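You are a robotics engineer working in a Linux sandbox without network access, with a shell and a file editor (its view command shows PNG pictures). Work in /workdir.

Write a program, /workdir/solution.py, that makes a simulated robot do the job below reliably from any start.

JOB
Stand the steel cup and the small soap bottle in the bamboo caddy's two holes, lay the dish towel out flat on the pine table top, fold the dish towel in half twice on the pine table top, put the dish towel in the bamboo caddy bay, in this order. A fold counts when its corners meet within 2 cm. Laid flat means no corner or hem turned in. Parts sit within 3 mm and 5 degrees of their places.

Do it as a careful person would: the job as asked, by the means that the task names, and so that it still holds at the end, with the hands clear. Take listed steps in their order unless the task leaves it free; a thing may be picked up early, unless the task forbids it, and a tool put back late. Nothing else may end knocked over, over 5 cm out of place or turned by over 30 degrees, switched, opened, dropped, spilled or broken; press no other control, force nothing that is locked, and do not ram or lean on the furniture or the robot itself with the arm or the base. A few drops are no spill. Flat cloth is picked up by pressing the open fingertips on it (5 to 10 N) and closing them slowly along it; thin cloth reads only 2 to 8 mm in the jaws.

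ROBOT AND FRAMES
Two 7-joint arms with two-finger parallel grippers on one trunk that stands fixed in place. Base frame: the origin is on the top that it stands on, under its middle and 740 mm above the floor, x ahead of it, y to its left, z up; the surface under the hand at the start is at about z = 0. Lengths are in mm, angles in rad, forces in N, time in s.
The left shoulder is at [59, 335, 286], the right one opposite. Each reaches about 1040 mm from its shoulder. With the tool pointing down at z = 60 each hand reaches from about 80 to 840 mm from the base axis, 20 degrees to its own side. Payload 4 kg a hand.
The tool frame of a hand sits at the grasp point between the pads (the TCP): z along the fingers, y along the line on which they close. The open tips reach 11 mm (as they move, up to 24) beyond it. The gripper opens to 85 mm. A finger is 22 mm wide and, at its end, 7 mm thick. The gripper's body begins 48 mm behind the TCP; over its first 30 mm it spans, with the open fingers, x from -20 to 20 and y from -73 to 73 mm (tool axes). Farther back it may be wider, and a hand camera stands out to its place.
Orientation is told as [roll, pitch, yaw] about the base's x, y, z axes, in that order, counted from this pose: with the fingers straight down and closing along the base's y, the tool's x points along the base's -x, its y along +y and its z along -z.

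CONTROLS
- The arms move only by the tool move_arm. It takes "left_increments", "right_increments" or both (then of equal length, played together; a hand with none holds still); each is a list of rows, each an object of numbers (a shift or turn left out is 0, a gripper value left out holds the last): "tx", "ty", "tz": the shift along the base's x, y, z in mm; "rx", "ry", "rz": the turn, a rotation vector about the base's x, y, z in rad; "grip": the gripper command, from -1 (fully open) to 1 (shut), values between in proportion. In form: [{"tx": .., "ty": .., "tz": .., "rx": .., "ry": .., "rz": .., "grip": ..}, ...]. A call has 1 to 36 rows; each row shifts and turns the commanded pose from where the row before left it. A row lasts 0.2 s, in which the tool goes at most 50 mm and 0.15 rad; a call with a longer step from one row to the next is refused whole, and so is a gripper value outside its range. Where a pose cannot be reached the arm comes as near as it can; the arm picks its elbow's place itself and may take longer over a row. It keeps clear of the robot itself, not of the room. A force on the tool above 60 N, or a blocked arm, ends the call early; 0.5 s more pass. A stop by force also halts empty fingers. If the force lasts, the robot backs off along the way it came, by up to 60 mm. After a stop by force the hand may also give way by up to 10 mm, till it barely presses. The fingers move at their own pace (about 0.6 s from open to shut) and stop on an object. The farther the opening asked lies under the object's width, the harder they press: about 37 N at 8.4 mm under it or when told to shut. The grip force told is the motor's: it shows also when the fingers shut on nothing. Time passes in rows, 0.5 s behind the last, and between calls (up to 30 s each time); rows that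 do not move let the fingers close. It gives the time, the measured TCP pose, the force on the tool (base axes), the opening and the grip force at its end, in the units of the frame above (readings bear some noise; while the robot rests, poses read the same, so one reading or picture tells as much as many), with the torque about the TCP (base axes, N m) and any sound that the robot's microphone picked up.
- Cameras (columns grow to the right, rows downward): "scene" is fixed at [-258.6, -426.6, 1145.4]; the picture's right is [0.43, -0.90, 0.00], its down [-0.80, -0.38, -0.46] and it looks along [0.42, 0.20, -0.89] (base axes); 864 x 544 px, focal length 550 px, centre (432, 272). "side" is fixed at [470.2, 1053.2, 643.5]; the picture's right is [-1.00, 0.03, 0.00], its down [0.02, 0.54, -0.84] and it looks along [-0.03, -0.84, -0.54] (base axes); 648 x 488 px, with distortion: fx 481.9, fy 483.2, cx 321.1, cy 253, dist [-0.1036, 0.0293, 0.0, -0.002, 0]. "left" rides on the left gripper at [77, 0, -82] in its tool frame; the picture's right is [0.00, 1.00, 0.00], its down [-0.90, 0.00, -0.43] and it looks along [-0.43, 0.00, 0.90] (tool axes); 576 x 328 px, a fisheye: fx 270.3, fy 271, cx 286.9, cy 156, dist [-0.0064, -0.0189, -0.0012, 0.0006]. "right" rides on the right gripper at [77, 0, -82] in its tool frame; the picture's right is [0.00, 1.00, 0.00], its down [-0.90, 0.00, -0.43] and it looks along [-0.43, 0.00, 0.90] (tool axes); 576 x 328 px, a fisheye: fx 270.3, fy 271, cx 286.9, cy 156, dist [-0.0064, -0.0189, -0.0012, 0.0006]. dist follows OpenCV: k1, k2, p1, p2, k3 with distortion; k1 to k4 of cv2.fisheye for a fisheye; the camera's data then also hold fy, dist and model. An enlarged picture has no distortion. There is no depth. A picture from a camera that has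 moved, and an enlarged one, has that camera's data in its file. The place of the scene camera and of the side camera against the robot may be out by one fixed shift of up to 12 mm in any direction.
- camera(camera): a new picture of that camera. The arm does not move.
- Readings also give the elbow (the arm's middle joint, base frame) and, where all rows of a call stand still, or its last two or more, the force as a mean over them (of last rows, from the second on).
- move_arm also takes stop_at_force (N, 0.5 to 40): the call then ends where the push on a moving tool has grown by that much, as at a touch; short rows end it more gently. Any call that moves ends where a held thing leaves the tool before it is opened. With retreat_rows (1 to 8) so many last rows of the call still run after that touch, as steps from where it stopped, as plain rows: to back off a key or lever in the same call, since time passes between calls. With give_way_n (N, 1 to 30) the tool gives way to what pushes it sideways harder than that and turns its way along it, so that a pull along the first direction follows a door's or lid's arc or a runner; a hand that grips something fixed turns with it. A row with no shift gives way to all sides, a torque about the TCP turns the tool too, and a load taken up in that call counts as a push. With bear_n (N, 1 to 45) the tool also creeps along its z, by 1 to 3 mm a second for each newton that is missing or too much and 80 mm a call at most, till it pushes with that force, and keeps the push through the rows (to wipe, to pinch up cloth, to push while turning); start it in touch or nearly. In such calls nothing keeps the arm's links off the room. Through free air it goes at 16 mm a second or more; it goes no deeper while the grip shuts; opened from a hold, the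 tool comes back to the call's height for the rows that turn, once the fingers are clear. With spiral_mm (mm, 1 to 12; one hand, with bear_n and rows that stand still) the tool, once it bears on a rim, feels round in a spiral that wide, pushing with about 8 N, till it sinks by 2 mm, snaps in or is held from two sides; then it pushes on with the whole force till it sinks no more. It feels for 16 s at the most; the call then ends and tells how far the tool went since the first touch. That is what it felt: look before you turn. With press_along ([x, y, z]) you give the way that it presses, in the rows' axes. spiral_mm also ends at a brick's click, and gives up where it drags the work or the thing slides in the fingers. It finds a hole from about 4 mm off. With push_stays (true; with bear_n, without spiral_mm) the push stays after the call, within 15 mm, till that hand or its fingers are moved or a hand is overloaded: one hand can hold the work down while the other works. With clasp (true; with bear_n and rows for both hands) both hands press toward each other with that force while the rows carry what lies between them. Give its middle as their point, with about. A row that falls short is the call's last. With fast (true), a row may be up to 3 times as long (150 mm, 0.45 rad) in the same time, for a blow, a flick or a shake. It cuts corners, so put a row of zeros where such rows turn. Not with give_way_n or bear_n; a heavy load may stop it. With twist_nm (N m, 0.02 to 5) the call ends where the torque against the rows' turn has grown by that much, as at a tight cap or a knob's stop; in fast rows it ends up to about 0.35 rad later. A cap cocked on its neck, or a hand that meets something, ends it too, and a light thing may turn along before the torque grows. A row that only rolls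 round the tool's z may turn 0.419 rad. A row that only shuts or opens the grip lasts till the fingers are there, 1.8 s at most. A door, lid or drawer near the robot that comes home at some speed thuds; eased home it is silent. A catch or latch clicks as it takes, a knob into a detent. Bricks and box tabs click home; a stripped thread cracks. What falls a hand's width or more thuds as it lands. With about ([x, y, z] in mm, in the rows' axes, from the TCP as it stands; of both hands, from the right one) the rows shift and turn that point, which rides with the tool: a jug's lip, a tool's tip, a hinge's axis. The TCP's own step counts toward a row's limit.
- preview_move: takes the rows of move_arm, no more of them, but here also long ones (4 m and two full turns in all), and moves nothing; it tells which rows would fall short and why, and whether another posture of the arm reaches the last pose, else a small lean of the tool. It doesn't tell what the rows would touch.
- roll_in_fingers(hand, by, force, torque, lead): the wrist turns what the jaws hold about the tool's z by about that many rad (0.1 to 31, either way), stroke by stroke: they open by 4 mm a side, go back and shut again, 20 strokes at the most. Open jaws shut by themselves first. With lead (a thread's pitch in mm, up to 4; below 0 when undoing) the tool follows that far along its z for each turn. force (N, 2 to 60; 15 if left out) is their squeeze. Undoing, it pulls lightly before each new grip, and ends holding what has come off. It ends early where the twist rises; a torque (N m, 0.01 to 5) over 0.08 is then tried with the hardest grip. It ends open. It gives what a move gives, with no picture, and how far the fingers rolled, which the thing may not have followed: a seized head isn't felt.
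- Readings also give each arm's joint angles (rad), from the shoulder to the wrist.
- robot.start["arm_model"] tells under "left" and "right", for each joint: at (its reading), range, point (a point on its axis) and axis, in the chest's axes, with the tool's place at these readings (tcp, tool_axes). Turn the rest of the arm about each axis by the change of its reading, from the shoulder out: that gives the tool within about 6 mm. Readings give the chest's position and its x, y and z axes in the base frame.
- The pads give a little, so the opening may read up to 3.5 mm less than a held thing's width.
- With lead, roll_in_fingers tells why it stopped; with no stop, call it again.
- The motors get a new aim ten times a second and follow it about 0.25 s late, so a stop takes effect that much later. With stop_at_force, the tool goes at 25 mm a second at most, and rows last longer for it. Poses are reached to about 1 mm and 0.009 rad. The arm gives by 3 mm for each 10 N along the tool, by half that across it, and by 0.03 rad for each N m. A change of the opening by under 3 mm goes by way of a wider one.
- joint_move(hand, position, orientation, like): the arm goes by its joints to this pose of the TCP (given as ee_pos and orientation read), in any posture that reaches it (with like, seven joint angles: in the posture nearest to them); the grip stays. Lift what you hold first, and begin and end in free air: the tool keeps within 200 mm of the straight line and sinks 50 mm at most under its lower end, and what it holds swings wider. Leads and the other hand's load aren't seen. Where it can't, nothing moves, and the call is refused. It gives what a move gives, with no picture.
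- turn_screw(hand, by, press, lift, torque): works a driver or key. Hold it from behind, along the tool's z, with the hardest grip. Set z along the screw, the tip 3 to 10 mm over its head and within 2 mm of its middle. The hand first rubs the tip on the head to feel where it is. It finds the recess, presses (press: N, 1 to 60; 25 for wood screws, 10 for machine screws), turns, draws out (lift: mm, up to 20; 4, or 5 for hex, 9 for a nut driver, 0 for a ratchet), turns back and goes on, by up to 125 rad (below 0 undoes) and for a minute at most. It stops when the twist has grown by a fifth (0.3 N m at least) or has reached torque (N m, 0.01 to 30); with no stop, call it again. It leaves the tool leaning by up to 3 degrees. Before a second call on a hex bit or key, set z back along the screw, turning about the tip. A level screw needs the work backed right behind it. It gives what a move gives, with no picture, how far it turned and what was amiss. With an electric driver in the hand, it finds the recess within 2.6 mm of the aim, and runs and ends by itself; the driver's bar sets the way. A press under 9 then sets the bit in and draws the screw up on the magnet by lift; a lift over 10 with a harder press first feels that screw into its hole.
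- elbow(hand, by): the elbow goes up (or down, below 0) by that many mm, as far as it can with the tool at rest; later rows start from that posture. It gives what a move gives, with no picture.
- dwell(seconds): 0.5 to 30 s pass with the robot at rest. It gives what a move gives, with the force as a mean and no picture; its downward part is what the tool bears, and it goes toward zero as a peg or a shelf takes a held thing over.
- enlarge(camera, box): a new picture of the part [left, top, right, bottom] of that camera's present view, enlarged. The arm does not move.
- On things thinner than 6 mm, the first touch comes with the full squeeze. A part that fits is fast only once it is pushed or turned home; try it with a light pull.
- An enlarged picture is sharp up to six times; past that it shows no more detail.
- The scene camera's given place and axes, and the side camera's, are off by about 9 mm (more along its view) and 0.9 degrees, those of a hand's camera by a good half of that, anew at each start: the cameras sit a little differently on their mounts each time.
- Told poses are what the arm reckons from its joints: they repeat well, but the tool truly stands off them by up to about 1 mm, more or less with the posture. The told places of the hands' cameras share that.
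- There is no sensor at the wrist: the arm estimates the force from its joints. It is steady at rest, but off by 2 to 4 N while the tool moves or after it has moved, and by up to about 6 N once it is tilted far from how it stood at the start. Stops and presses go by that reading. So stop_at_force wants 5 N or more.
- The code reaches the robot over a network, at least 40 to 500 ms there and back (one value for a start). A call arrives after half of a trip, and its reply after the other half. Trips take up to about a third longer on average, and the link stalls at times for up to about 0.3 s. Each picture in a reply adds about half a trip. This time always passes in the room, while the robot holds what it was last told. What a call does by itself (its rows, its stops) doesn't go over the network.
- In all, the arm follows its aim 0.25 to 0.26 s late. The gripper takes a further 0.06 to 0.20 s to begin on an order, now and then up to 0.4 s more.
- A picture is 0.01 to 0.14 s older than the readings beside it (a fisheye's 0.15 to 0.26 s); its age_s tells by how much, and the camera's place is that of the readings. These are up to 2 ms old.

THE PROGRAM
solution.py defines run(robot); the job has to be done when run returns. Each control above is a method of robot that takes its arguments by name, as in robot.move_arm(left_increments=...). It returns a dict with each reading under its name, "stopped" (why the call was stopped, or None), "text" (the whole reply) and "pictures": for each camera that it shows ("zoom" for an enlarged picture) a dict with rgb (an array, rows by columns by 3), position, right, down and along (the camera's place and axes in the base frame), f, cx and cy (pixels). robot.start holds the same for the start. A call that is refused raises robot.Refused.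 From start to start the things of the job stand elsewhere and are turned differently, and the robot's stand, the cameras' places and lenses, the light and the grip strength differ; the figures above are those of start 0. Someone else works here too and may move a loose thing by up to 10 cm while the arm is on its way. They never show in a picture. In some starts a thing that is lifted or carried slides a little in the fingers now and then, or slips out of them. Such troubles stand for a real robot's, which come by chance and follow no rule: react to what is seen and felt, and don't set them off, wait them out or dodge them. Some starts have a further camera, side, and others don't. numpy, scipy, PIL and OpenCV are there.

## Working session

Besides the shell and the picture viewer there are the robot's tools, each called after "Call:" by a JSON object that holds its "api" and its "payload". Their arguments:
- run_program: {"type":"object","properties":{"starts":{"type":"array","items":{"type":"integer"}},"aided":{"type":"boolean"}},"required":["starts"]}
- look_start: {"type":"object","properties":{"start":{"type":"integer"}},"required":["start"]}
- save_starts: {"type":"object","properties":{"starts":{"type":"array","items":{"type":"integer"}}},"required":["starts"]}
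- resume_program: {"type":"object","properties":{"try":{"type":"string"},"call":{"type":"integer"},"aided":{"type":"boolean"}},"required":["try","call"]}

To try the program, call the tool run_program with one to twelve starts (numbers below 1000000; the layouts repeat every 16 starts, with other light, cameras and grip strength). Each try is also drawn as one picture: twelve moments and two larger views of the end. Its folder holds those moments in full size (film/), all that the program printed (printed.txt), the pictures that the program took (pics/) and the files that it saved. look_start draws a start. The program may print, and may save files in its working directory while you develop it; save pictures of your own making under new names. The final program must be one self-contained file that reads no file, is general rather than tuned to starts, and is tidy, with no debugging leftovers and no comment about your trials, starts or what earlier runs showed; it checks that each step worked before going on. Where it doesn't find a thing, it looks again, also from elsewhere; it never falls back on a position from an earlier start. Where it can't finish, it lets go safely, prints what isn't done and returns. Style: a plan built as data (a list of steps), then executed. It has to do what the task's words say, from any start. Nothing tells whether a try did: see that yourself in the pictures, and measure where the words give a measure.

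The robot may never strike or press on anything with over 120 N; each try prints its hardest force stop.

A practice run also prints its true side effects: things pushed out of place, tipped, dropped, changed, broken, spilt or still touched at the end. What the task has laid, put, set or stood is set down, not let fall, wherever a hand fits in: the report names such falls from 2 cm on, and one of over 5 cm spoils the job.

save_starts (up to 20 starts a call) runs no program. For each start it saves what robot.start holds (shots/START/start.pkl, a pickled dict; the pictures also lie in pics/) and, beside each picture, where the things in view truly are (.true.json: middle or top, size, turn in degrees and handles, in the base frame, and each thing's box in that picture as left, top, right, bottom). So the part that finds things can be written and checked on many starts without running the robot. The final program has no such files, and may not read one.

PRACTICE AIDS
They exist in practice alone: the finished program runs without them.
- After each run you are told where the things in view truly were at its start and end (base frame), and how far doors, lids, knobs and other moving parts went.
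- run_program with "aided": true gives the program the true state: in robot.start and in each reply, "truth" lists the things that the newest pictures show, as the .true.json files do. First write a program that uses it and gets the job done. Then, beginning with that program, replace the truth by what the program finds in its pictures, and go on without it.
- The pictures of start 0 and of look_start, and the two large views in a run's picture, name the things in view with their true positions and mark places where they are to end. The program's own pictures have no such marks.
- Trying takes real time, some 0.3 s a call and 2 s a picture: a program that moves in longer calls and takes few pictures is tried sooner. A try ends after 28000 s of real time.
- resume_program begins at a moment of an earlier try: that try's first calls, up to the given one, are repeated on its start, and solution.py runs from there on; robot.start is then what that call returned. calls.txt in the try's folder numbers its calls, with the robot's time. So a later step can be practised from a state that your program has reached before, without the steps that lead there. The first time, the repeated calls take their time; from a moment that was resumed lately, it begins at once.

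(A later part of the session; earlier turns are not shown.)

```bash
cd /workdir/dev; cat p0_head.py p1_motion.py
```

```text
"""Stow the cup and the soap bottle in the caddy, then spread, fold and stow the dish towel.

Lengths are in mm and angles in rad, in the robot's base frame.
"""
from dataclasses import dataclass, field
from itertools import combinations, product

import cv2
import numpy as np
from scipy import ndimage
from scipy.optimize import least_squares, minimize
from scipy.spatial.transform import Rotation

HANDS = ("left", "right")
SIDES = {"left": 1.0, "right": -1.0}
UP, AHEAD, LEFT = np.array([0.0, 0.0, 1.0]), np.array([1.0, 0.0]), np.array([0.0, 1.0])


class Trouble(Exception):
    """A step did not work out."""


# ---------------------------------------------------------------- geometry

def unit(v):
    v = np.asarray(v, float)
    return v / np.maximum(np.linalg.norm(v, axis=-1, keepdims=True), 1e-9)


def dist(a, b):
    return float(np.linalg.norm(np.subtract(a, b)))


def at(xy, z):
    return np.array([xy[0], xy[1], z], float)


def bearing(v):
    return float(np.arctan2(v[1], v[0]))


def toward(angle):
    return np.array([np.cos(angle), np.sin(angle)])


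def across(v):
    return np.array([-v[1], v[0]], float)


def wrap(angle):
    return (angle + np.pi) % (2 * np.pi) - np.pi


def turn(rotvec):
    return Rotation.from_rotvec(rotvec).as_matrix()


def turn_between(a, b):
    return Rotation.from_matrix(b @ np.swapaxes(a, -1, -2)).as_rotvec()


def grip_frame(heading, lean=0.0):
    """Fingers down, the camera's side at `heading`, the fingertips swung to that side by `lean`."""
    return turn(UP * heading) @ np.diag([1.0, -1.0, -1.0]) @ turn([0.0, lean, 0.0])


def tipped(frame, direction, angle):
    """The frame with its fingertips swung by `angle` toward a level direction."""
    return turn(at(across(unit(direction)), 0) * -angle) @ frame


@dataclass
class Pose:
    p: np.ndarray
    R: np.ndarray
    gap: float = None

    def shifted(self, by, gap=None):
        return Pose(self.p + np.asarray(by, float), self.R, gap)

    def at_height(self, z, gap=None):
        return Pose(at(self.p, z), self.R, gap)


def steps_between(a, b, stride, swing):
    spin = np.linalg.norm(turn_between(a.R, b.R))
    return max(1, int(np.ceil(dist(a.p, b.p) / stride)), int(np.ceil(spin / swing)))


def blend(a, b, count):
    spin = turn_between(a.R, b.R)
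    return [Pose(a.p + (b.p - a.p) * k / count, turn(spin * k / count) @ a.R, b.gap)
            for k in range(1, count + 1)]


def densify(path, stride=45.0, swing=0.2):
    dense = [path[0]]
    for a, b in zip(path, path[1:]):
        dense += blend(a, b, steps_between(a, b, stride, swing))
    return dense


# ---------------------------------------------------------------- the arms and the room

FULL_GAP = 85.0
MOST_TWIST = 1.9
ARM_BALLS, CAREFUL_ROWS = 8, 7
STILL = {"tx": 0.0}
JOINT_MARGINS = np.array([0.25, 0.25, 0.25, 0.04, 0.25, 0.2, 0.25])
HAND_BALLS = np.array([
    [0, 0, -68, 36], [0, 0, -110, 42], [0, 0, -160, 48], [0, 0, -215, 48], [0, 0, -265, 48],
    [77, 0, -86, 22], [45, 0, -115, 22], [55, 25, -165, 26], [55, -25, -165, 26],
    [0, -14, -40, 17], [0, 14, -40, 17], [0, -4, 6, 11], [0, 4, 6, 11]], float)
NO_LOAD = HAND_BALLS[0]
FINGER_SIDES = np.r_[np.zeros(len(HAND_BALLS) - 3), -1, 1, -1, 1]
MAST_BALLS = np.array([[-0.27 * max(z - 130, 0), 0, z, 45] for z in range(40, 760, 70)]
                      + [[-113, 0, 830, 75]], float)


class Chain:
    """The kinematics of one arm, for many postures at once."""

    def __init__(self, model, chest):
        self.zero = np.array(model["at"])
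        self.low, self.high = np.array(model["range"]).T
        self.points = np.array(model["point"]) + chest
        self.axes = unit(model["axis"])
        self.skew = np.cross(np.eye(3), self.axes[:, None, :])
        self.tcp = np.array(model["tcp"]) + chest
        self.tool = Rotation.from_matrix(np.array(model["tool_axes"]).T).as_matrix()
        self.load = NO_LOAD

    def forward(self, q):
        change = (q - self.zero)[..., None, None]
        local = np.eye(3) + np.sin(change) * self.skew + (1 - np.cos(change)) * (self.skew @ self.skew)
        R, shift = np.tile(np.eye(3), (len(q), 1, 1)), np.zeros((len(q), 3))
        points, axes = np.empty((2, len(q), 7, 3))
        for j, point in enumerate(self.points):
            points[:, j], axes[:, j] = R @ point + shift, R @ self.axes[j]
            R = R @ local[:, j]
            shift = points[:, j] - R @ point
        return points, axes, R @ self.tcp + shift, R @ self.tool

    def solve(self, q, pose, rounds):
        """Least-norm steps toward a pose, as the arm takes them; gives postures and misses in mm."""
        for k in range(rounds + 1):
            points, axes, tcp, R = self.forward(q)
            error = np.hstack([(pose.p - tcp) / 1000, turn_between(R, pose.R)])
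            if k == rounds:
                break
            J = np.concatenate([np.cross(axes, tcp[:, None] - points) / 1000, axes], axis=2)
            gram = np.swapaxes(J, 1, 2) @ J + 2e-4 * np.eye(6)
            step = (J @ np.linalg.solve(gram, error[..., None]))[..., 0]
            q = q + step / np.maximum(1, np.abs(step).max(axis=1, keepdims=True) / 0.5)
        return q, np.linalg.norm(error * [1000, 1000, 1000, 200, 200, 200], axis=1)

    def postures(self, pose):
        """Postures that reach a pose, with the elbow swung from one side over the top to the other."""
        shoulder, wrist = self.points[1], pose.p - dist(self.tcp, self.points[5]) * pose.R[:, 2]
        upper, fore = dist(self.points[3], shoulder), dist(self.points[5], self.points[3])
        line, span = unit(wrist - shoulder), dist(wrist, shoulder)
        along, top = (upper ** 2 - fore ** 2 + span ** 2) / (2 * span), unit(UP - line[2] * line)
        around = toward(np.linspace(-1.4, 1.4, 29)).T @ [top, np.cross(line, top)]
        elbows = shoulder + along * line + np.sqrt(max(upper ** 2 - along ** 2, 1)) * around
        q = np.tile([0, 0.6, 0, 1.5, 0, 1.0, 0], (len(elbows), 1))
        for j in range(7):
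            points, axes, _, R = self.forward(q)
            have, want = ((points[:, 3] - shoulder, elbows - shoulder), (points[:, 5] - points[:, 3], wrist - points[:, 3]),
                          (R[..., 2], pose.R[:, 2]), (R[..., 0], pose.R[:, 0]))[j // 2]
            have, want = np.cross(axes[:, j], have), np.cross(axes[:, j], want)
            q[:, j] += np.arctan2((np.cross(have, want) * axes[:, j]).sum(axis=1), (have * want).sum(axis=1))
        q, miss = self.solve(q, pose, 4)
        q = wrap(np.r_[q[miss < 1], q[miss < 1] * [1, -1, 1, 1, 1, 1, 1] + [np.pi, 0, np.pi, 0, 0, 0, 0]])
        return q[(self.slack(q) > 0) & (np.abs(q[:, 2]) < MOST_TWIST)]

    def slack(self, q):
        """How far the joints stay from where the arm begins to dodge their ends."""
        return (np.minimum(q - self.low, self.high - q) - JOINT_MARGINS).min(axis=1)

    def follow(self, q, poses):
        """The postures that the arm passes along poses (poses, postures, joints), and its worst misses."""
        trail, miss = [], 0
        for pose in poses:
            q, off = self.solve(q, pose, 2)
            trail.append(q)
            miss = np.maximum(miss, off)
        return np.array(trail), miss

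    def balls(self, q, gap):
        """Balls that cover the arm and its load: middles (postures, balls, 3) and radii; the last four are the fingers."""
        points, _, tcp, R = self.forward(q)
        shoulder, elbow, wrist = points[:, 1], points[:, 3], points[:, 5]
        links = [shoulder + (elbow - shoulder) * k for k in (0.4, 0.6, 0.8, 1.0)]
        links += [elbow + (wrist - elbow) * k for k in (0.25, 0.5, 0.75, 1.0)]
        parts = np.r_[[self.load], HAND_BALLS]
        hand = parts[:, :3] + np.reshape(gap, (-1, 1, 1)) / 2 * FINGER_SIDES[:, None] * [0, 1, 0]
        middles = np.concatenate([np.stack(links, 1), tcp[:, None] + hand @ np.swapaxes(R, 1, 2)], axis=1)
        return middles, np.r_[52, 52, 54, 58, 52, 48, 48, 54, parts[:, 3]]


@dataclass
class Room:
    """The two walls at the table, the wall cabinet with its lamp over it, and what stands on it."""
    back: float
    right: float
    things: dict = field(default_factory=dict)

    CABINET_DEPTH, CABINET_HEIGHT = 402.0, 676.0
    LAMP_FROM_WALL, LAMP_HALF, LAMP_HEIGHT = 360.0, 25.0, 660.0
    DOOR_FROM_CORNER, DOOR_FRAME = 630.0, 30.0

    def clearance(self, middles, radii, but=None):
        x, y, z = np.moveaxis(middles, -1, 0)
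        under, before = self.CABINET_HEIGHT - z, self.back - self.CABINET_DEPTH - x
        beside, behind = y - self.right - self.DOOR_FRAME, x - self.back + self.DOOR_FROM_CORNER
        lamp = outside(self.LAMP_HEIGHT - z, np.abs(self.back - self.LAMP_FROM_WALL - x) - self.LAMP_HALF)
        gaps = [self.back - x, y - self.right, outside(under, before), outside(beside, behind), lamp]
        for middle, axis, half, rounding, top in (self.things[name] for name in self.things if name != but):
            off = middles[..., :2] - middle
            level = outside(np.abs(off @ axis) - half[0], np.abs(off @ across(axis)) - half[1]) - rounding
            gaps.append(outside(level, z - top))
        free = np.min(gaps, axis=0) - radii
        free[:, :-4] = np.minimum(free[:, :-4], z[:, :-4] - radii[:-4])
        return free.min(axis=1)

    def put(self, name, middle, top, half=(0, 0), axis=(1, 0), rounding=0.0):
        self.things[name] = (np.array(middle[:2], float), np.array(axis, float), half, rounding, top)


def outside(a, b):
    """The signed distance from a corner whose faces lie at the signed distances a and b."""
    return np.hypot(np.maximum(a, 0), np.maximum(b, 0)) + np.minimum(np.maximum(a, b), 0)


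def ball_gap(middles, radii, others, other_radii):
    apart = np.linalg.norm(middles[..., :, None, :] - others[..., None, :, :], axis=-1)
    return (apart - radii[:, None] - other_radii).min(axis=(-1, -2))


class Body:
    """Moves the two arms and keeps them clear of the room."""

    def __init__(self, robot):
        self.robot, self.state, self.room, self.target = robot, robot.start, None, None
        chest = np.array(robot.start["chest position"])
        self.chains = {hand: Chain(robot.start["arm_model"][hand], chest) for hand in HANDS}
        self.random = np.random.default_rng(0)

    def pose(self, hand):
        R = Rotation.from_euler("xyz", self.state[hand + "_orientation"]).as_matrix() @ np.diag([-1.0, 1, -1])
        return Pose(np.array(self.state[hand + "_ee_pos"], float), R)

    def joints(self, hand):
        return np.array([self.state[hand + "_joint angles"]], float)

    def gap(self, hand):
        return self.state[hand + "_finger_gap"]

    def force(self, hand):
        return np.array(self.state[hand + "_wrist_force"], float)

    def call(self, control, **arguments):
        try:
            self.state = getattr(self.robot, control)(**arguments)
        except self.robot.Refused as refusal:
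            raise Trouble(f"{control} was refused: {refusal}") from refusal
        return self.state["stopped"]

    def balls(self, hand):
        return self.chains[hand].balls(self.joints(hand), self.gap(hand))

    def clearance(self, hand, q, gap=None, alone=False):
        """How far an arm keeps from the room, the mast and, unless `alone`, the other arm and the thing it is after."""
        middles, radii = self.chains[hand].balls(q, self.gap(hand) if gap is None else gap)
        free = np.minimum(self.room.clearance(middles, radii, self.target if alone else None),
                          ball_gap(middles, radii, MAST_BALLS[:, :3], MAST_BALLS[:, 3]) - 10)
        if not alone:
            free = np.minimum(free, ball_gap(middles, radii, *self.balls(other_hand(hand))) - 10)
        return free

    def gaps(self, hand, poses):
        gaps = [self.gap(hand)]
        for pose in poses:
            gaps.append(gaps[-1] if pose.gap is None else pose.gap)
        return np.array(gaps[1:], float)

    def rate(self, hand, q, path, later=()):
        """The merit of each posture for a path, and for poses to come `later`, when the other arm has moved.

        Below zero it will not do.
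        """
        chain, poses = self.chains[hand], densify([*path, *later])
        trail, miss = chain.follow(q, poses)
        flat, gaps = trail.reshape(-1, 7), np.repeat(self.gaps(hand, poses), len(q))
        now = len(densify(path)) * len(q)
        free = self.clearance(hand, flat[:now], gaps[:now])
        if later:
            free = np.r_[free, self.clearance(hand, flat[now:], gaps[now:], alone=True)]
        points, _, tcp, _ = chain.forward(flat)
        own_side = SIDES[hand] * points[:, 3, 1] - np.minimum(SIDES[hand] * tcp[:, 1] - 120, 190)
        merit = np.min([free, own_side, 600 * chain.slack(flat)], axis=0).reshape(trail.shape[:2]).min(axis=0)
        return np.minimum(np.minimum(merit, 150 - 50 * miss), 40.0)

    def best_posture(self, hand, path, later=()):
        q = self.chains[hand].postures(path[0])
        if not len(q):
            return -1000.0, None
        merit = self.rate(hand, q, path, later)
        best = np.argmax(merit - 2 * np.abs(q[:, 2]) - 2 * np.abs(q - self.joints(hand)).sum(axis=1))
        return float(merit[best]), q[best]

    def choose(self, hand, plans, enough=20.0):
        """Of plans (path, later poses, ...), the first that leaves enough room, or else the roomiest."""
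        best = (0.0, None)
        for plan in plans:
            merit = self.best_posture(hand, *plan[:2])[0]
            if merit > best[0]:
                best = (merit, plan)
            if merit >= enough:
                break
        return best[1]

    def go_to_any(self, hand, poses):
        """Go to one of these poses, if possible to one of the first few by a straight move; False if to none."""
        poses = list(poses)
        for pose in poses[:32]:
            if self.can_glide(hand, [pose], (), 12.0):
                self.move({hand: [pose]}, rest=2)
                return True
        plan = self.choose(hand, (([pose], ()) for pose in poses))
        if plan:
            self.reach(hand, *plan)
        return plan is not None

    def reach(self, hand, path, later=()):
        """Go through free air to the start of a path, in a posture that suits all of it."""
        merit, goal = self.best_posture(hand, path, later)
        if merit < 0:
            raise Trouble(f"the {hand} hand has no room at {np.round(path[0].p)}")
        if not self.can_glide(hand, path, later, min(merit, 20.0) - 3):
            self.swing(hand, goal)
        self.move({hand: path[:1]}, rest=2)

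    def can_glide(self, hand, path, later, merit):
        """Whether a straight move of the tool is clear and leaves a posture that suits the path."""
        here, q = self.pose(hand), self.joints(hand)
        if np.linalg.norm(turn_between(here.R, path[0].R)) > 2.6:
            return False
        if self.rate(hand, q, [here, path[0]])[0] < max(min(merit, self.clearance(hand, q)[0] - 3), 0):
            return False
        q = self.chains[hand].follow(q, densify([here, path[0]]))[0][-1]
        return self.rate(hand, q, path, later)[0] >= max(merit, 0) and abs(q[0, 2]) < MOST_TWIST

    def swing(self, hand, goal):
        """Go by the joints to a posture; where the robot declines a way, try another."""
        for attempt in range(6):
            try:
                for q in self.route(hand, self.joints(hand)[0], goal, detour=attempt > 0):
                    _, _, tcp, R = self.chains[hand].forward(q[None])
                    angles = Rotation.from_matrix(R[0] @ np.diag([-1.0, 1, -1])).as_euler("xyz")
                    stopped = self.call("joint_move", hand=hand, position=tcp[0].tolist(),
                                        orientation=angles.tolist(), like=q.tolist())
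                    if stopped or np.abs(self.joints(hand) - q).max() > 0.35:
                        raise Trouble(f"the {hand} arm left its way: {stopped}")
                return
            except Trouble:
                if attempt == 5:
                    raise

    def route(self, hand, start, goal, detour):
        """Postures to pass on a clear way between two postures, the goal included."""
        chain, ends = self.chains[hand], np.array([start, goal])
        at_ends, lowest = self.clearance(hand, ends) - 3, min(*chain.forward(ends)[2][:, 2], 90.0) - 5

        def clear(a, b, margin, steps=12):
            trail = np.linspace(*np.broadcast_arrays(a, b), steps, axis=1).reshape(-1, 7)
            needed = np.minimum((at_ends + 12 * np.linalg.norm(trail[:, None] - ends, axis=-1)).min(axis=1), margin)
            good = (self.clearance(hand, trail) >= needed) & (chain.forward(trail)[2][:, 2] >= lowest)
            return good.reshape(-1, steps).all(axis=1)

        if not detour and clear(ends[:1], ends[1:], 15, 24)[0]:
            return self.hops(chain, start, goal)
        for spread, count, margin in ((0.25, 100, 15), (0.5, 300, 15), (0.3, 300, 5), (0.7, 800, 5), (0.5, 800, 0)):
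            vias = start + (goal - start) * self.random.random((count, 1)) + spread * self.random.normal(size=(count, 7))
            vias = np.clip(vias, chain.low + JOINT_MARGINS, chain.high - JOINT_MARGINS)
            vias = vias[clear(vias, vias, margin, 1)]
            firsts, lasts = (vias[clear(end, vias, margin)] for end in ends)
            ways = np.array([(start, a, b, goal) for a, b in product(firsts[:100], lasts[:100])]).reshape(-1, 4, 7)
            legs = np.linalg.norm(np.diff(ways, axis=1), axis=-1)
            ways = ways[np.argsort((legs + (legs > 0)).sum(axis=1))[:300]]
            for way in ways[clear(ways[:, 1], ways[:, 2], margin)]:
                if clear(way[:-1], way[1:], margin - 3, 30).all():
                    return [q for a, b in zip(way, way[1:]) if dist(a, b) for q in self.hops(chain, a, b)]
        raise Trouble(f"the {hand} arm finds no clear way")

    @staticmethod
    def hops(chain, a, b):
        """Cuts a straight way of the joints into hops over which the tool strays little."""
        for count in range(1, 9):
            tcp = chain.forward(np.linspace(a, b, 2 * count + 1))[2]
            if np.linalg.norm(tcp[1::2] - (tcp[:-1:2] + tcp[2::2]) / 2, axis=1).max() < 45:
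                break
        return list(np.linspace(a, b, count + 1)[1:])

    def lay_out(self, paths, stride=45.0, swing=0.14):
        """The poses of both hands, row by row, from where they stand."""
        poses = {hand: [self.pose(hand)] for hand in paths}
        for goals in zip(*paths.values()):
            count = max(steps_between(poses[hand][-1], goal, stride, swing) for hand, goal in zip(paths, goals))
            for hand, goal in zip(paths, goals):
                poses[hand] += blend(poses[hand][-1], goal, count)
        return poses

    def snag(self, hand, poses, leeway=5.0):
        """Why a hand cannot go along these poses, if there is a reason."""
        trail, miss = self.chains[hand].follow(self.joints(hand), poses)
        free = self.clearance(hand, trail[:, 0], self.gaps(hand, poses), alone=True)
        if miss[0] > 8:
            return f"the {hand} hand would fall short"
        if free.min() < min(free[0], 0) - leeway:
            return f"the {hand} arm would touch something near {np.round(poses[np.argmin(free)].p)}"
        return None

    def objection(self, poses):
        """Why the hands should not go along these poses, if there is a reason."""
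        balls = {hand: self.balls(hand) for hand in HANDS}
        for hand, way in poses.items():
            snag = self.snag(hand, way)
            if snag:
                return snag
            trail = self.chains[hand].follow(self.joints(hand), way)[0]
            balls[hand] = self.chains[hand].balls(trail[:, 0], self.gaps(hand, way))
        apart = ball_gap(*balls["left"], *balls["right"])
        return "the arms would meet" if apart.min() < min(apart[0], 8) - 4 else None

    def try_moves(self, ways, count=None, **options):
        """Leads each hand along the first `count` poses of the first of its ways that is clear; False if one has none."""
        paths = {hand: next((path for path in ways[hand] if not self.snag(hand, densify([self.pose(hand), *path]), 1.0)), None)
                 for hand in ways}
        if not all(paths.values()) or self.objection(self.lay_out(paths)):
            return False
        self.move({hand: path[:count] for hand, path in paths.items()}, **options)
        return True

    def move_somehow(self, choices, count=None, **options):
        """Makes the first of these moves that can be made."""
        if not any(self.try_moves(ways, count, **options) for ways in choices):
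            raise Trouble("the arms have no room to go on")

    def move(self, paths, stride=45.0, swing=0.14, rest=0, **options):
        """Lead one hand or both through poses; with options, tells why the move was stopped, if it was.

        Where an elbow has little room, the way is checked anew every few rows from where the arm has put it.
        """
        poses = self.lay_out(paths, stride, swing)
        while True:
            objection = self.objection(poses)
            if objection:
                raise Trouble(objection)
            count = len(next(iter(poses.values()))) - 1
            last = bool(options) or count <= CAREFUL_ROWS + 2 or not any(map(self.cramped, poses.items()))
            count = count if last else CAREFUL_ROWS
            stopped = self.play({hand: [row_between(a, b) for a, b in zip(way[:count], way[1:])] + [STILL] * rest * last
                                 for hand, way in poses.items()}, **options)
            if options:
                return stopped
            if stopped:
                raise Trouble(stopped)
            for hand, way in poses.items():
                if dist(self.pose(hand).p, way[count].p) > 12:
                    raise Trouble(f"the {hand} hand fell short of {np.round(way[count].p)}")
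            if last:
                return None
            poses = {hand: way[count:] for hand, way in poses.items()}

    def cramped(self, way):
        """Whether an arm's elbow comes near to the room, or its wrist so straight that the elbow's way is in doubt."""
        hand, poses = way
        trail = self.chains[hand].follow(self.joints(hand), poses)[0][:, 0]
        middles, radii = self.chains[hand].balls(trail, FULL_GAP)
        free = self.room.clearance(middles[:, :ARM_BALLS], radii[:ARM_BALLS])
        return (free < np.where(np.abs(trail[:, 5]).min() < 0.5, 70, 18)).any()

    def play(self, rows, **options):
        for first in range(0, len(next(iter(rows.values()))), 36):
            chunk = {hand + "_increments": r[first:first + 36] for hand, r in rows.items()}
            stopped = self.call("move_arm", **chunk, **options)
            if stopped:
                return stopped
        return None

    def set_gap(self, hands, gap):
        self.play({hand: [{"grip": grip_for(gap)}] for hand in hands})


def row_between(a, b):
    row = dict(zip(("tx", "ty", "tz", "rx", "ry", "rz"), np.r_[b.p - a.p, turn_between(a.R, b.R)].tolist()))
    return row if b.gap is None else {**row, "grip": grip_for(b.gap)}


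def tip_reach(gap):
    """How far the fingertips reach beyond the TCP."""
    return 11 + 13.5 * np.sqrt(1 - np.clip(gap / FULL_GAP, 0, 1) ** 2)


def grip_for(gap):
    return float(np.clip(1 - 2 * gap / FULL_GAP, -1, 1))


def other_hand(hand):
    return HANDS[1 - HANDS.index(hand)]
```

```bash
cd /workdir/dev; cat p7_towel.py
```

```text
# ---------------------------------------------------------------- holding cloth

CORNER_INSET, RISE, LAYER = 38.0, 70.0, 2.0
SWEEP_GAP, SWEEP_LENGTH = 48.0, 62.0


def tips_at(xy, z, R, gap=0.0):
    """The pose that has the fingertips over a point, with their lowest edge at the height z."""
    tilt = 8 * abs(R[2, 0]) + (gap / 2 + 5) * abs(R[2, 1])
    return Pose(at(xy, z + tilt) - tip_reach(gap) * R[:, 2], R, gap)


def levelled(R):
    """The upright frame nearest to this one."""
    axis = np.cross(R[:, 2], -UP)
    return turn(unit(axis) * np.arccos(np.clip(-R[2, 2], -1, 1))) @ R


def with_rise(poses):
    return [*poses, poses[-1].shifted(RISE * UP, FULL_GAP)]


def drawn_out(pose, gap):
    out = pose.shifted(-45 * pose.R[:, 2], gap)
    return [out, out.shifted(35 * UP, FULL_GAP)]


def sweeping(xy, way, z, R, lean):
    """Poses in which the hinder one of the open fingers strokes a turned-back hem out along `way`."""
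    return [tips_at(xy, z, R, SWEEP_GAP), tips_at(xy + way, z, tipped(R, way, lean), SWEEP_GAP)]


@dataclass(frozen=True)
class Bite:
    """How far inside an edge the inner finger comes down, and how wide the fingers stand.

    The outer finger stands lower by `step`; the hand follows it by the share `follow` of its closing.
    """
    depth: float
    gap: float
    step: float = 0.0
    follow: float = 0.0


HEM_BITE, TOP_BITE = Bite(42, 48), Bite(52, 44)


@dataclass
class Pinch:
    """A hold across an edge or a line of the cloth."""
    hand: str
    edge: np.ndarray
    inward: np.ndarray
    heading: float
    lean: float
    bite: Bite

    def middle(self, gap=0.0):
        bite = self.bite
        return self.edge + (bite.depth - bite.gap / 2 + bite.follow * (bite.gap - gap) / 2) * self.inward

    def closing(self, gap, z=0.0):
        R = tipped(grip_frame(self.heading, self.lean), self.inward, self.bite.step / (max(gap, 14) + 7))
        return tips_at(self.middle(gap), z, R, gap)

    def approach(self):
        down = self.closing(self.bite.gap)
        return [down.shifted(-95 * down.R[:, 2], FULL_GAP), down.shifted(18 * UP, down.gap), down]

    def turned(self, inward):
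        """The upright frame in which the held cloth runs from the fingers in this direction."""
        return grip_frame(self.heading + wrap(bearing(inward) - bearing(self.inward)))


SQUARE = ((0, 0), (0, 0.25), (0, -0.25), (0, 0.5), (0, -0.5))
ASKEW = ((0.35, 0.3), (-0.35, 0.3), (0.35, -0.3), (-0.35, -0.3), (0.35, 0.55), (-0.35, 0.55))


def pinches(hand, edge, inward, bite, stances=SQUARE + ASKEW):
    """The ways of pinching an edge at a point, the squarest first."""
    for skew, lean in stances:
        angle = bearing(inward) + skew
        for heading in sorted(wrap(angle + np.array([-0.5, 0.5]) * np.pi), key=lambda h: abs(h - 0.3 * SIDES[hand])):
            yield Pinch(hand, edge, toward(angle), heading, lean, bite)


class ClothHands:
    """Looks at the towel, pinches it and lets it go."""

    def __init__(self, site):
        self.site, self.body, self.eyes = site, site.body, site.eyes
        self.spot, self.cloth, self.seen_from = None, None, None
        self.in_doubt = dict.fromkeys(HANDS, False)

    @property
    def home(self):
        """The middle of the near hem of the towel where it is laid out."""
        beside_caddy = self.site.caddy.place(CADDY_HALF * [[1, 1], [1, -1], [-1, 1], [-1, -1]])[:, 1].max()
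        return np.array([min(self.body.room.back - TOWEL_WIDTH - 80, 320.0), max(beside_caddy + TOWEL_LENGTH / 2 + 60, 0.0)])

    def park(self, hand, farther=0.0):
        """Takes a hand out of the way, to its own side."""
        body, here, middle = self.body, self.body.pose(hand), self.home[1] + SIDES[hand] * farther
        if SIDES[hand] * (here.p[1] - middle) > 290 and here.p[2] > 150:
            return
        headings = sorted(HEADINGS, key=lambda h: abs(wrap(h - bearing(here.R[:, 0]))))
        if not body.go_to_any(hand, (Pose(np.array([x, middle + SIDES[hand] * y, 180.0]),
                                          tipped(grip_frame(heading), AHEAD, 0.2), FULL_GAP)
                                     for heading, y, x in product(headings, (310, 360), (460, 400, 520)))):
            raise Trouble(f"the {hand} hand finds no place to wait")

    def rough_spots(self):
        """Places at which to look for the towel, the likeliest first."""
        room = self.body.room
        if self.spot is not None:
            yield self.spot
        cloth = Cloth([View(self.body.robot.camera(camera="scene")["pictures"]["scene"])], room)
        if cloth.area > 1500:
            yield cloth.middle()
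        for behind, beside in product((280, 480), (950, 650, 350)):
            yield np.array([room.back - behind, room.right + beside])

    def survey(self, height=410.0):
        """Looks at the towel from above, from more places if it does not show whole, unless it was just looked at."""
        if self.seen_from is self.body.state:
            return self.cloth
        for spot in self.rough_spots():
            hand, views = "left" if spot[1] > self.home[1] - 170 else "right", []
            self.park(other_hand(hand))
            for _ in range(4):
                views.append(self.eyes.look(hand, spot, height))
                cloth = Cloth(views, self.body.room)
                hidden = cloth.cut_off() if cloth.area > 3000 else []
                if len(hidden) < 4:
                    break
                spot = hidden[np.argmax(np.linalg.norm(hidden - spot, axis=1))]
                spot = spot + 90 * unit(cloth.middle() - spot)
            if cloth.area > 3000:
                self.spot, self.cloth, self.seen_from = cloth.middle(), cloth, self.body.state
                return cloth
        raise Trouble("the towel is not in sight")

    def holds(self, hand):
        return 0.6 < self.body.gap(hand) < 25

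    def check_holds(self, hands):
        if not all(self.holds(hand) for hand in hands):
            raise Trouble("the towel is not in the fingers")

    def tips(self, hand):
        here = self.body.pose(hand)
        return here.p + tip_reach(self.body.gap(hand)) * here.R[:, 2]

    def plan(self, hand, ways):
        """Of the ways (pinch, poses after it, ...), the first with room for the arm; None if there is none."""
        plan = self.body.choose(hand, ((way[0].approach(), with_rise(way[1]), way) for way in ways), enough=12)
        return plan and plan[2]

    def touch(self, hand, down):
        """Lowers the fingertips onto the table or the cloth."""
        self.body.move({hand: [down.shifted(18 * UP, down.gap)]}, stride=30)
        if not self.body.move({hand: [down.shifted(-8 * UP)]}, stride=5, stop_at_force=6):
            raise Trouble("the fingertips met no table")

    def set_on(self, pinch, later, stripes=False, doubting=True):
        """Sets the open fingers on the place of a pinch after a close look at it; gives how far off it lay."""
        body, hand = self.body, pinch.hand
        body.reach(hand, pinch.approach(), with_rise(later))
        shift = self.cloth.shift_to(Cloth([self.eyes.picture(hand)], body.room), pinch.edge, stripes=stripes)
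        note("take", hand, pinch.edge.round(), round(pinch.heading, 1), pinch.lean, shift)  # dev
        self.in_doubt[hand] = doubting and shift is None and not self.in_doubt[hand]
        if self.in_doubt[hand]:
            raise Trouble("the towel seems to have moved")
        shift = np.zeros(2) if shift is None else shift
        pinch.edge = pinch.edge + shift
        self.touch(hand, pinch.approach()[-1])
        return shift

    def close(self, *held):
        """Closes the fingers slowly while they bear on the cloth, and lifts them a little."""
        rows = {}
        for pinch in held:
            poses = [pinch.closing(gap) for gap in np.linspace(pinch.bite.gap, 0, 10)]
            rows[pinch.hand] = [STILL] + [{**row_between(a, b), "tz": 0.0} for a, b in zip(poses, poses[1:])]
        self.body.play(rows, bear_n=7, press_along=[0, 0, -1])
        self.body.play({hand: [{"tz": 6.0}, {"tz": 6.0}, STILL] for hand in rows})
        note("gap", [self.body.gap(hand) for hand in rows])  # dev
        self.check_holds(rows)

    def open(self, hands, gap):
        self.body.play({hand: [{"grip": grip_for(step)} for step in np.linspace(0, gap, 5)[1:]] for hand in hands})

    def release(self, hands, sweepers=(), way=None, z=3.5):
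        """Opens the fingers and rises; the hands among `sweepers` first stroke the held edge out."""
        body, places = self.body, {hand: self.tips(hand)[:2] for hand in hands}
        self.open(hands, SWEEP_GAP)
        if sweepers:
            watch("opened", hands[0])  # dev
            body.move_somehow([{hand: [with_rise(sweeping(places[hand], way, z, body.pose(hand).R, lean))
                                       for lean in (0.45, 0.3, 0.15, 0.0)] for hand in sweepers}], 2, stride=8)
        self.rise(hands)

    def draw_out(self, hands, gap):
        """Opens the fingers a little and draws them off the cloth along their length."""
        self.open(hands, gap)
        self.body.move({hand: drawn_out(self.body.pose(hand), gap) for hand in hands}, stride=10)

    def rise(self, hands):
        body = self.body
        body.move({hand: [body.pose(hand).shifted(35 * UP), body.pose(hand).shifted(RISE * UP, FULL_GAP)]
                   for hand in hands}, stride=25)

    def let_go(self):
        """Sets down whatever the hands still hold, and lifts them clear."""
        body = self.body
        holding = [hand for hand in HANDS if self.holds(hand)]
        if any(self.tips(hand)[2] > 30 for hand in holding):
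            def lowered(hand, ahead):
                xy, R = self.tips(hand)[:2], body.pose(hand).R
                if ahead:
                    xy = self.home + [ahead, xy[1] - self.home[1] if len(holding) > 1 else SIDES[hand] * 150]
                return [[tips_at(xy, 8, frame)] for frame in (levelled(R), R)]

            body.move_somehow(({hand: lowered(hand, ahead) for hand in holding} for ahead in (80, 170, 0)), stride=25)
        for hand in sorted(HANDS, key=lambda hand: -body.pose(hand).p[2]):
            here = body.pose(hand)
            if body.gap(hand) < FULL_GAP - 5 or here.p[2] < 80:
                tops = [here.at_height(max(here.p[2], z)).shifted(at(aside * unit(self.home + [140, 0] - here.p[:2]), 0))
                        for aside, z in product((0, 60), (110, 170))]
                body.move_somehow([{hand: [[Pose(here.p, here.R, gap)] * 3 + [top, Pose(top.p, top.R, FULL_GAP)]
                                           for gap, top in product((max(body.gap(hand), 45), 15), tops)]}])


# ---------------------------------------------------------------- spreading the towel

HANG_HEIGHT, HALF_HEM, PULL = TOWEL_WIDTH + 15, TOWEL_LENGTH / 2 - CORNER_INSET, 400.0
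MOST_ROUNDS, FUSSY_LAYS = 24, 2


def hem_point(cloth, corner):
    """The point of the long hem at which a corner is held."""
    line = corner.p + CORNER_INSET * corner.long + np.arange(-30, 75, 1.5)[:, None] * corner.short
    return line[np.argmax(cloth.grid.read(cloth.cover, line) > 0.5)]


def turns_over(hand, corner):
    """Whether the towel is turned over when this hand lays it out by this corner."""
    return SIDES[hand] * (across(corner.long) @ corner.short) < 0


def flaw(cloth):
    """How far the towel is from lying flat; below 1 no corner or hem is turned in."""
    sides = cloth.sides()
    corners = [*sides[0], *sides[1]]
    return max((1 - cloth.share) / 0.03,
               (TOWEL_WIDTH - min(dist(a.p, b.p) for a, b in zip(*sides))) / 10,
               (TOWEL_LENGTH - min(dist(a.p, b.p) for a, b in sides)) / 14,
               max(corner.blunt for corner in corners) / 8,
               (0.85 - min(corner.score for corner in corners)) / 0.3)


class Spreader:
    """Lays the towel out flat."""

    def __init__(self, hands):
        self.hands, self.body, self.flips = hands, hands.body, 0

    def lies_flat(self):
        """Whether the towel lies flat at its place; after many lays a corner with a set crease is let pass."""
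        cloth = self.hands.survey()
        in_place = dist(cloth.middle(), self.hands.home + [TOWEL_WIDTH / 2, 0]) < 60 and abs(cloth.box()[3][0]) < 0.22
        return in_place and flaw(cloth) < V["fuss"] + 0.8 * np.clip(self.flips - FUSSY_LAYS + 1, 0, 3)

    def spread(self):
        """Lays the towel out by the ends of a hem, again and again; where that gets no further, pulls at it."""
        hands, laid, best, vain, self.flips = self.hands, False, 0.0, 0, 0
        for _ in range(MOST_ROUNDS):
            cloth = hands.survey()
            watch("spread", cloth)  # dev
            if self.lies_flat():
                return
            vain = vain + 1 if cloth.share < min(best + 0.04, 0.92) else 0
            best = max(best, cloth.share)
            if cloth.share < 0.32 or vain > (cloth.share > 0.6):
                hems, best = [], 0.0
            elif cloth.share > 0.8:
                hems = cloth.sides()[::-1 if laid else 1]
                self.flips += laid
            else:
                hems = [ends for _, ends in sorted(cloth.hems(), key=self.liking)[:-4:-1]]
            bite = TOP_BITE if hems and is_strip(cloth) and self.body.random.random() < 0.8 else HEM_BITE
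            try:
                laid = False
                laid = any(self.lay(ends, bite) for ends in (cloth.sides() if bite is TOP_BITE else hems))
                if not laid:
                    self.pull(cloth)
            except Trouble as trouble:
                note("TROUBLE", trouble)  # dev
                best -= 0.05
                hands.let_go()
        raise Trouble("the towel does not lie flat")

    def uncurl(self):
        """Pinches the near corners once more, which bends back the curl that the laying has left in them."""
        hands, plans = self.hands, {}
        cloth = hands.survey()
        hands.park("left")
        for hand, corner in zip(HANDS, cloth.sides()[0]):
            plans[hand] = hands.plan(hand, ((pinch, [pinch.closing(0, 12)])
                                            for pinch in pinches(hand, hem_point(cloth, corner), corner.short, HEM_BITE)))
            if not plans[hand]:
                raise Trouble("the towel's corners are out of reach")
            hands.set_on(*plans[hand])
        hands.close(*(pinch for pinch, _ in plans.values()))
        self.body.move({hand: [pinch.closing(0, 6)] for hand, (pinch, _) in plans.items()}, rest=1)
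        hands.release(HANDS)

    def liking(self, hem):
        """The merit of a hem for laying the towel out; some chance in it keeps a vain try from being repeated."""
        merit, ends = hem
        return merit - 0.4 * sum(turns_over(*pair) for pair in zip(HANDS, ends)) + 0.5 * self.body.random.random()

    def pull(self, cloth):
        """Draws a tip at the side of a heap across the table, which opens the heap."""
        hands, middle, home, outline = self.hands, cloth.middle(), self.hands.home, cloth.outline()
        chance = self.body.random
        side = "right" if middle[1] > home[1] + 60 else "left"
        way = unit(home + [160, 380 if side == "left" else -200] - middle)
        goal = middle + min(PULL, (middle[1] - home[1] + 200) / abs(way[1]) if side == "right" else np.inf) * way
        length = unit(np.subtract(*max(combinations(outline[::12], 2), key=lambda ends: dist(*ends))))
        aside = unit(2 * np.copysign(1, across(length) @ way) * across(length) + way)
        tips = sorted(cloth.tips(), key=lambda tip: 40 * chance.random() - tip.p @ aside - 60 * tip.score)
        holds = [(hem_point(cloth, tip), tip.short) for tip in tips if (tip.p - middle) @ aside > 15]
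        holds.insert(min(len(holds), chance.integers(3)), (outline[np.argmax(outline @ aside)], -aside))
        holds.append((outline[np.argmax(outline @ way)], -way))
        bite = Bite(chance.uniform(42, 52), 54)

        def plans(hand, hold):
            for pinch in pinches(hand, *hold, bite):
                frame = pinch.turned(pinch.inward - way)
                yield pinch, [pinch.closing(0, 40), tips_at((pinch.middle() + goal) / 2, 90, frame),
                              tips_at(goal - 40 * way, 40, frame), tips_at(goal, 8, frame)]

        for hold, hand in product(holds, (side, other_hand(side))):
            hands.park(other_hand(hand), 170 * (side == "right"))
            plan = hands.plan(hand, plans(hand, hold))
            if plan:
                break
        else:
            raise Trouble("no side of the towel is in reach")
        note("pull", hand, goal.round())  # dev
        hands.set_on(*plan, doubting=False)
        hands.close(plan[0])
        self.body.move({hand: plan[1]}, stride=25)
        hands.release([hand])
        hands.spot = goal - 200 * way

    def laying(self, hand, heading, half, leans):
        """Poses that hang the towel before the wall, draw it toward the robot onto the table and sweep its hem out."""
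        end, y = self.hands.home + [HEM_BITE.depth, SIDES[hand] * half]
        far, (high, low, last) = min(end + TOWEL_WIDTH + 60, self.body.room.back - 32), leans
        marks = ((far - 30, HANG_HEIGHT + 10, high), (far, HANG_HEIGHT - 20, high), (end + 50, 25, low + 0.2), (end, 8, low))
        poses = [tips_at((x, y), z, tipped(grip_frame(heading), AHEAD, angle)) for x, z, angle in marks]
        return poses + sweeping(np.array([end, y]), -SWEEP_LENGTH * AHEAD, 3.5, poses[-1].R, last)

    def layings(self, hand, heading, half):
        for low, last, high in product((0.0, -0.15, -0.3, -0.45), (0.0, 0.2), (1.05, 0.85, 1.2)):
            yield with_rise(self.laying(hand, heading, half, (high, low, last)))

    def plan_hang(self, hand, corner, half, over, bite):
        """A pinch at a corner, the poses after it and the heading at which to hold the hem; None if out of reach."""
        def plans():
            for pinch in pinches(hand, hem_point(self.hands.cloth, corner), corner.short, bite):
                heading = -SIDES[hand] * np.pi / 2 * np.sign(toward(pinch.heading) @ corner.long)
                lifted = tips_at(over + [0, SIDES[hand] * half], HANG_HEIGHT, tipped(grip_frame(heading), AHEAD, 0.9))
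                for leans in ((1.05, 0.0, 0.0), (1.05, -0.15, 0.2)):
                    yield pinch, [pinch.closing(0, 50), lifted, *self.laying(hand, heading, HALF_HEM, leans)], heading

        return self.hands.plan(hand, plans())

    def pinch_hem(self, ends, half, bite):
        """Pinches two tips; gives each hand's plan, or None if the tips are out of reach."""
        hands, cloth = self.hands, self.hands.cloth
        hands.park("left")
        at_wall = np.array([self.body.room.back - 70, hands.home[1]])
        trailing = np.minimum(2 * cloth.middle() - (ends[0].p + ends[1].p) / 2, [at_wall[0], np.inf])
        for share in (0.9, 0.6, 0.3, 0.0):
            over = at_wall + share * (trailing - at_wall)
            plans = {hand: self.plan_hang(hand, corner, half, over, bite) for hand, corner in zip(HANDS, ends)}
            if all(plans.values()):
                break
        else:
            return None
        hands.set_on(*plans["left"][:2])
        plans["right"] = self.plan_hang("right", ends[1], half, over, bite)
        if not plans["right"]:
            hands.rise(["left"])
            return None
        hands.set_on(*plans["right"][:2])
        hands.close(*(plan[0] for plan in plans.values()))
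        return plans

    def lay(self, ends, bite):
        """Lifts the towel by two tips, draws the hem between them taut and lays it out; False if they are out of reach."""
        hands, body = self.hands, self.body
        points = [hem_point(hands.cloth, corner) for corner in ends]
        half = min(dist(*points) / 2, HALF_HEM) - 12
        plans = points[0][1] - points[1][1] > 120 and self.pinch_hem(ends, half, bite)
        if not plans:
            return False
        note("lay", [hand for hand, corner in zip(HANDS, ends) if turns_over(hand, corner)], bite.depth)  # dev
        for lifts in (2, 1):
            ways = {hand: [[*plan[1][:lifts], *way] for way in self.layings(hand, plan[2], half)] for hand, plan in plans.items()}
            if body.try_moves(ways, lifts + 1, stride=30):
                break
        else:
            raise Trouble("the arms have no room to lift the towel")
        body.move({hand: [body.pose(hand).shifted([0, SIDES[hand] * (HALF_HEM + 22 - half), 0])] for hand in HANDS},
                  stride=4, stop_at_force=5.5)
        hands.check_holds(HANDS)
        half = (hands.tips("left")[1] - hands.tips("right")[1]) / 2 - 3
        note("taut", round(2 * half + 6))  # dev
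        body.move_somehow([{hand: (way[1:] for way in self.layings(hand, plan[2], half)) for hand, plan in plans.items()}],
                          3, stride=20)
        hands.release(HANDS, [hand for hand, corner in zip(HANDS, ends) if turns_over(hand, corner)], -SWEEP_LENGTH * AHEAD)
        hands.spot = hands.home + [TOWEL_WIDTH / 2, 0]
        return True
```

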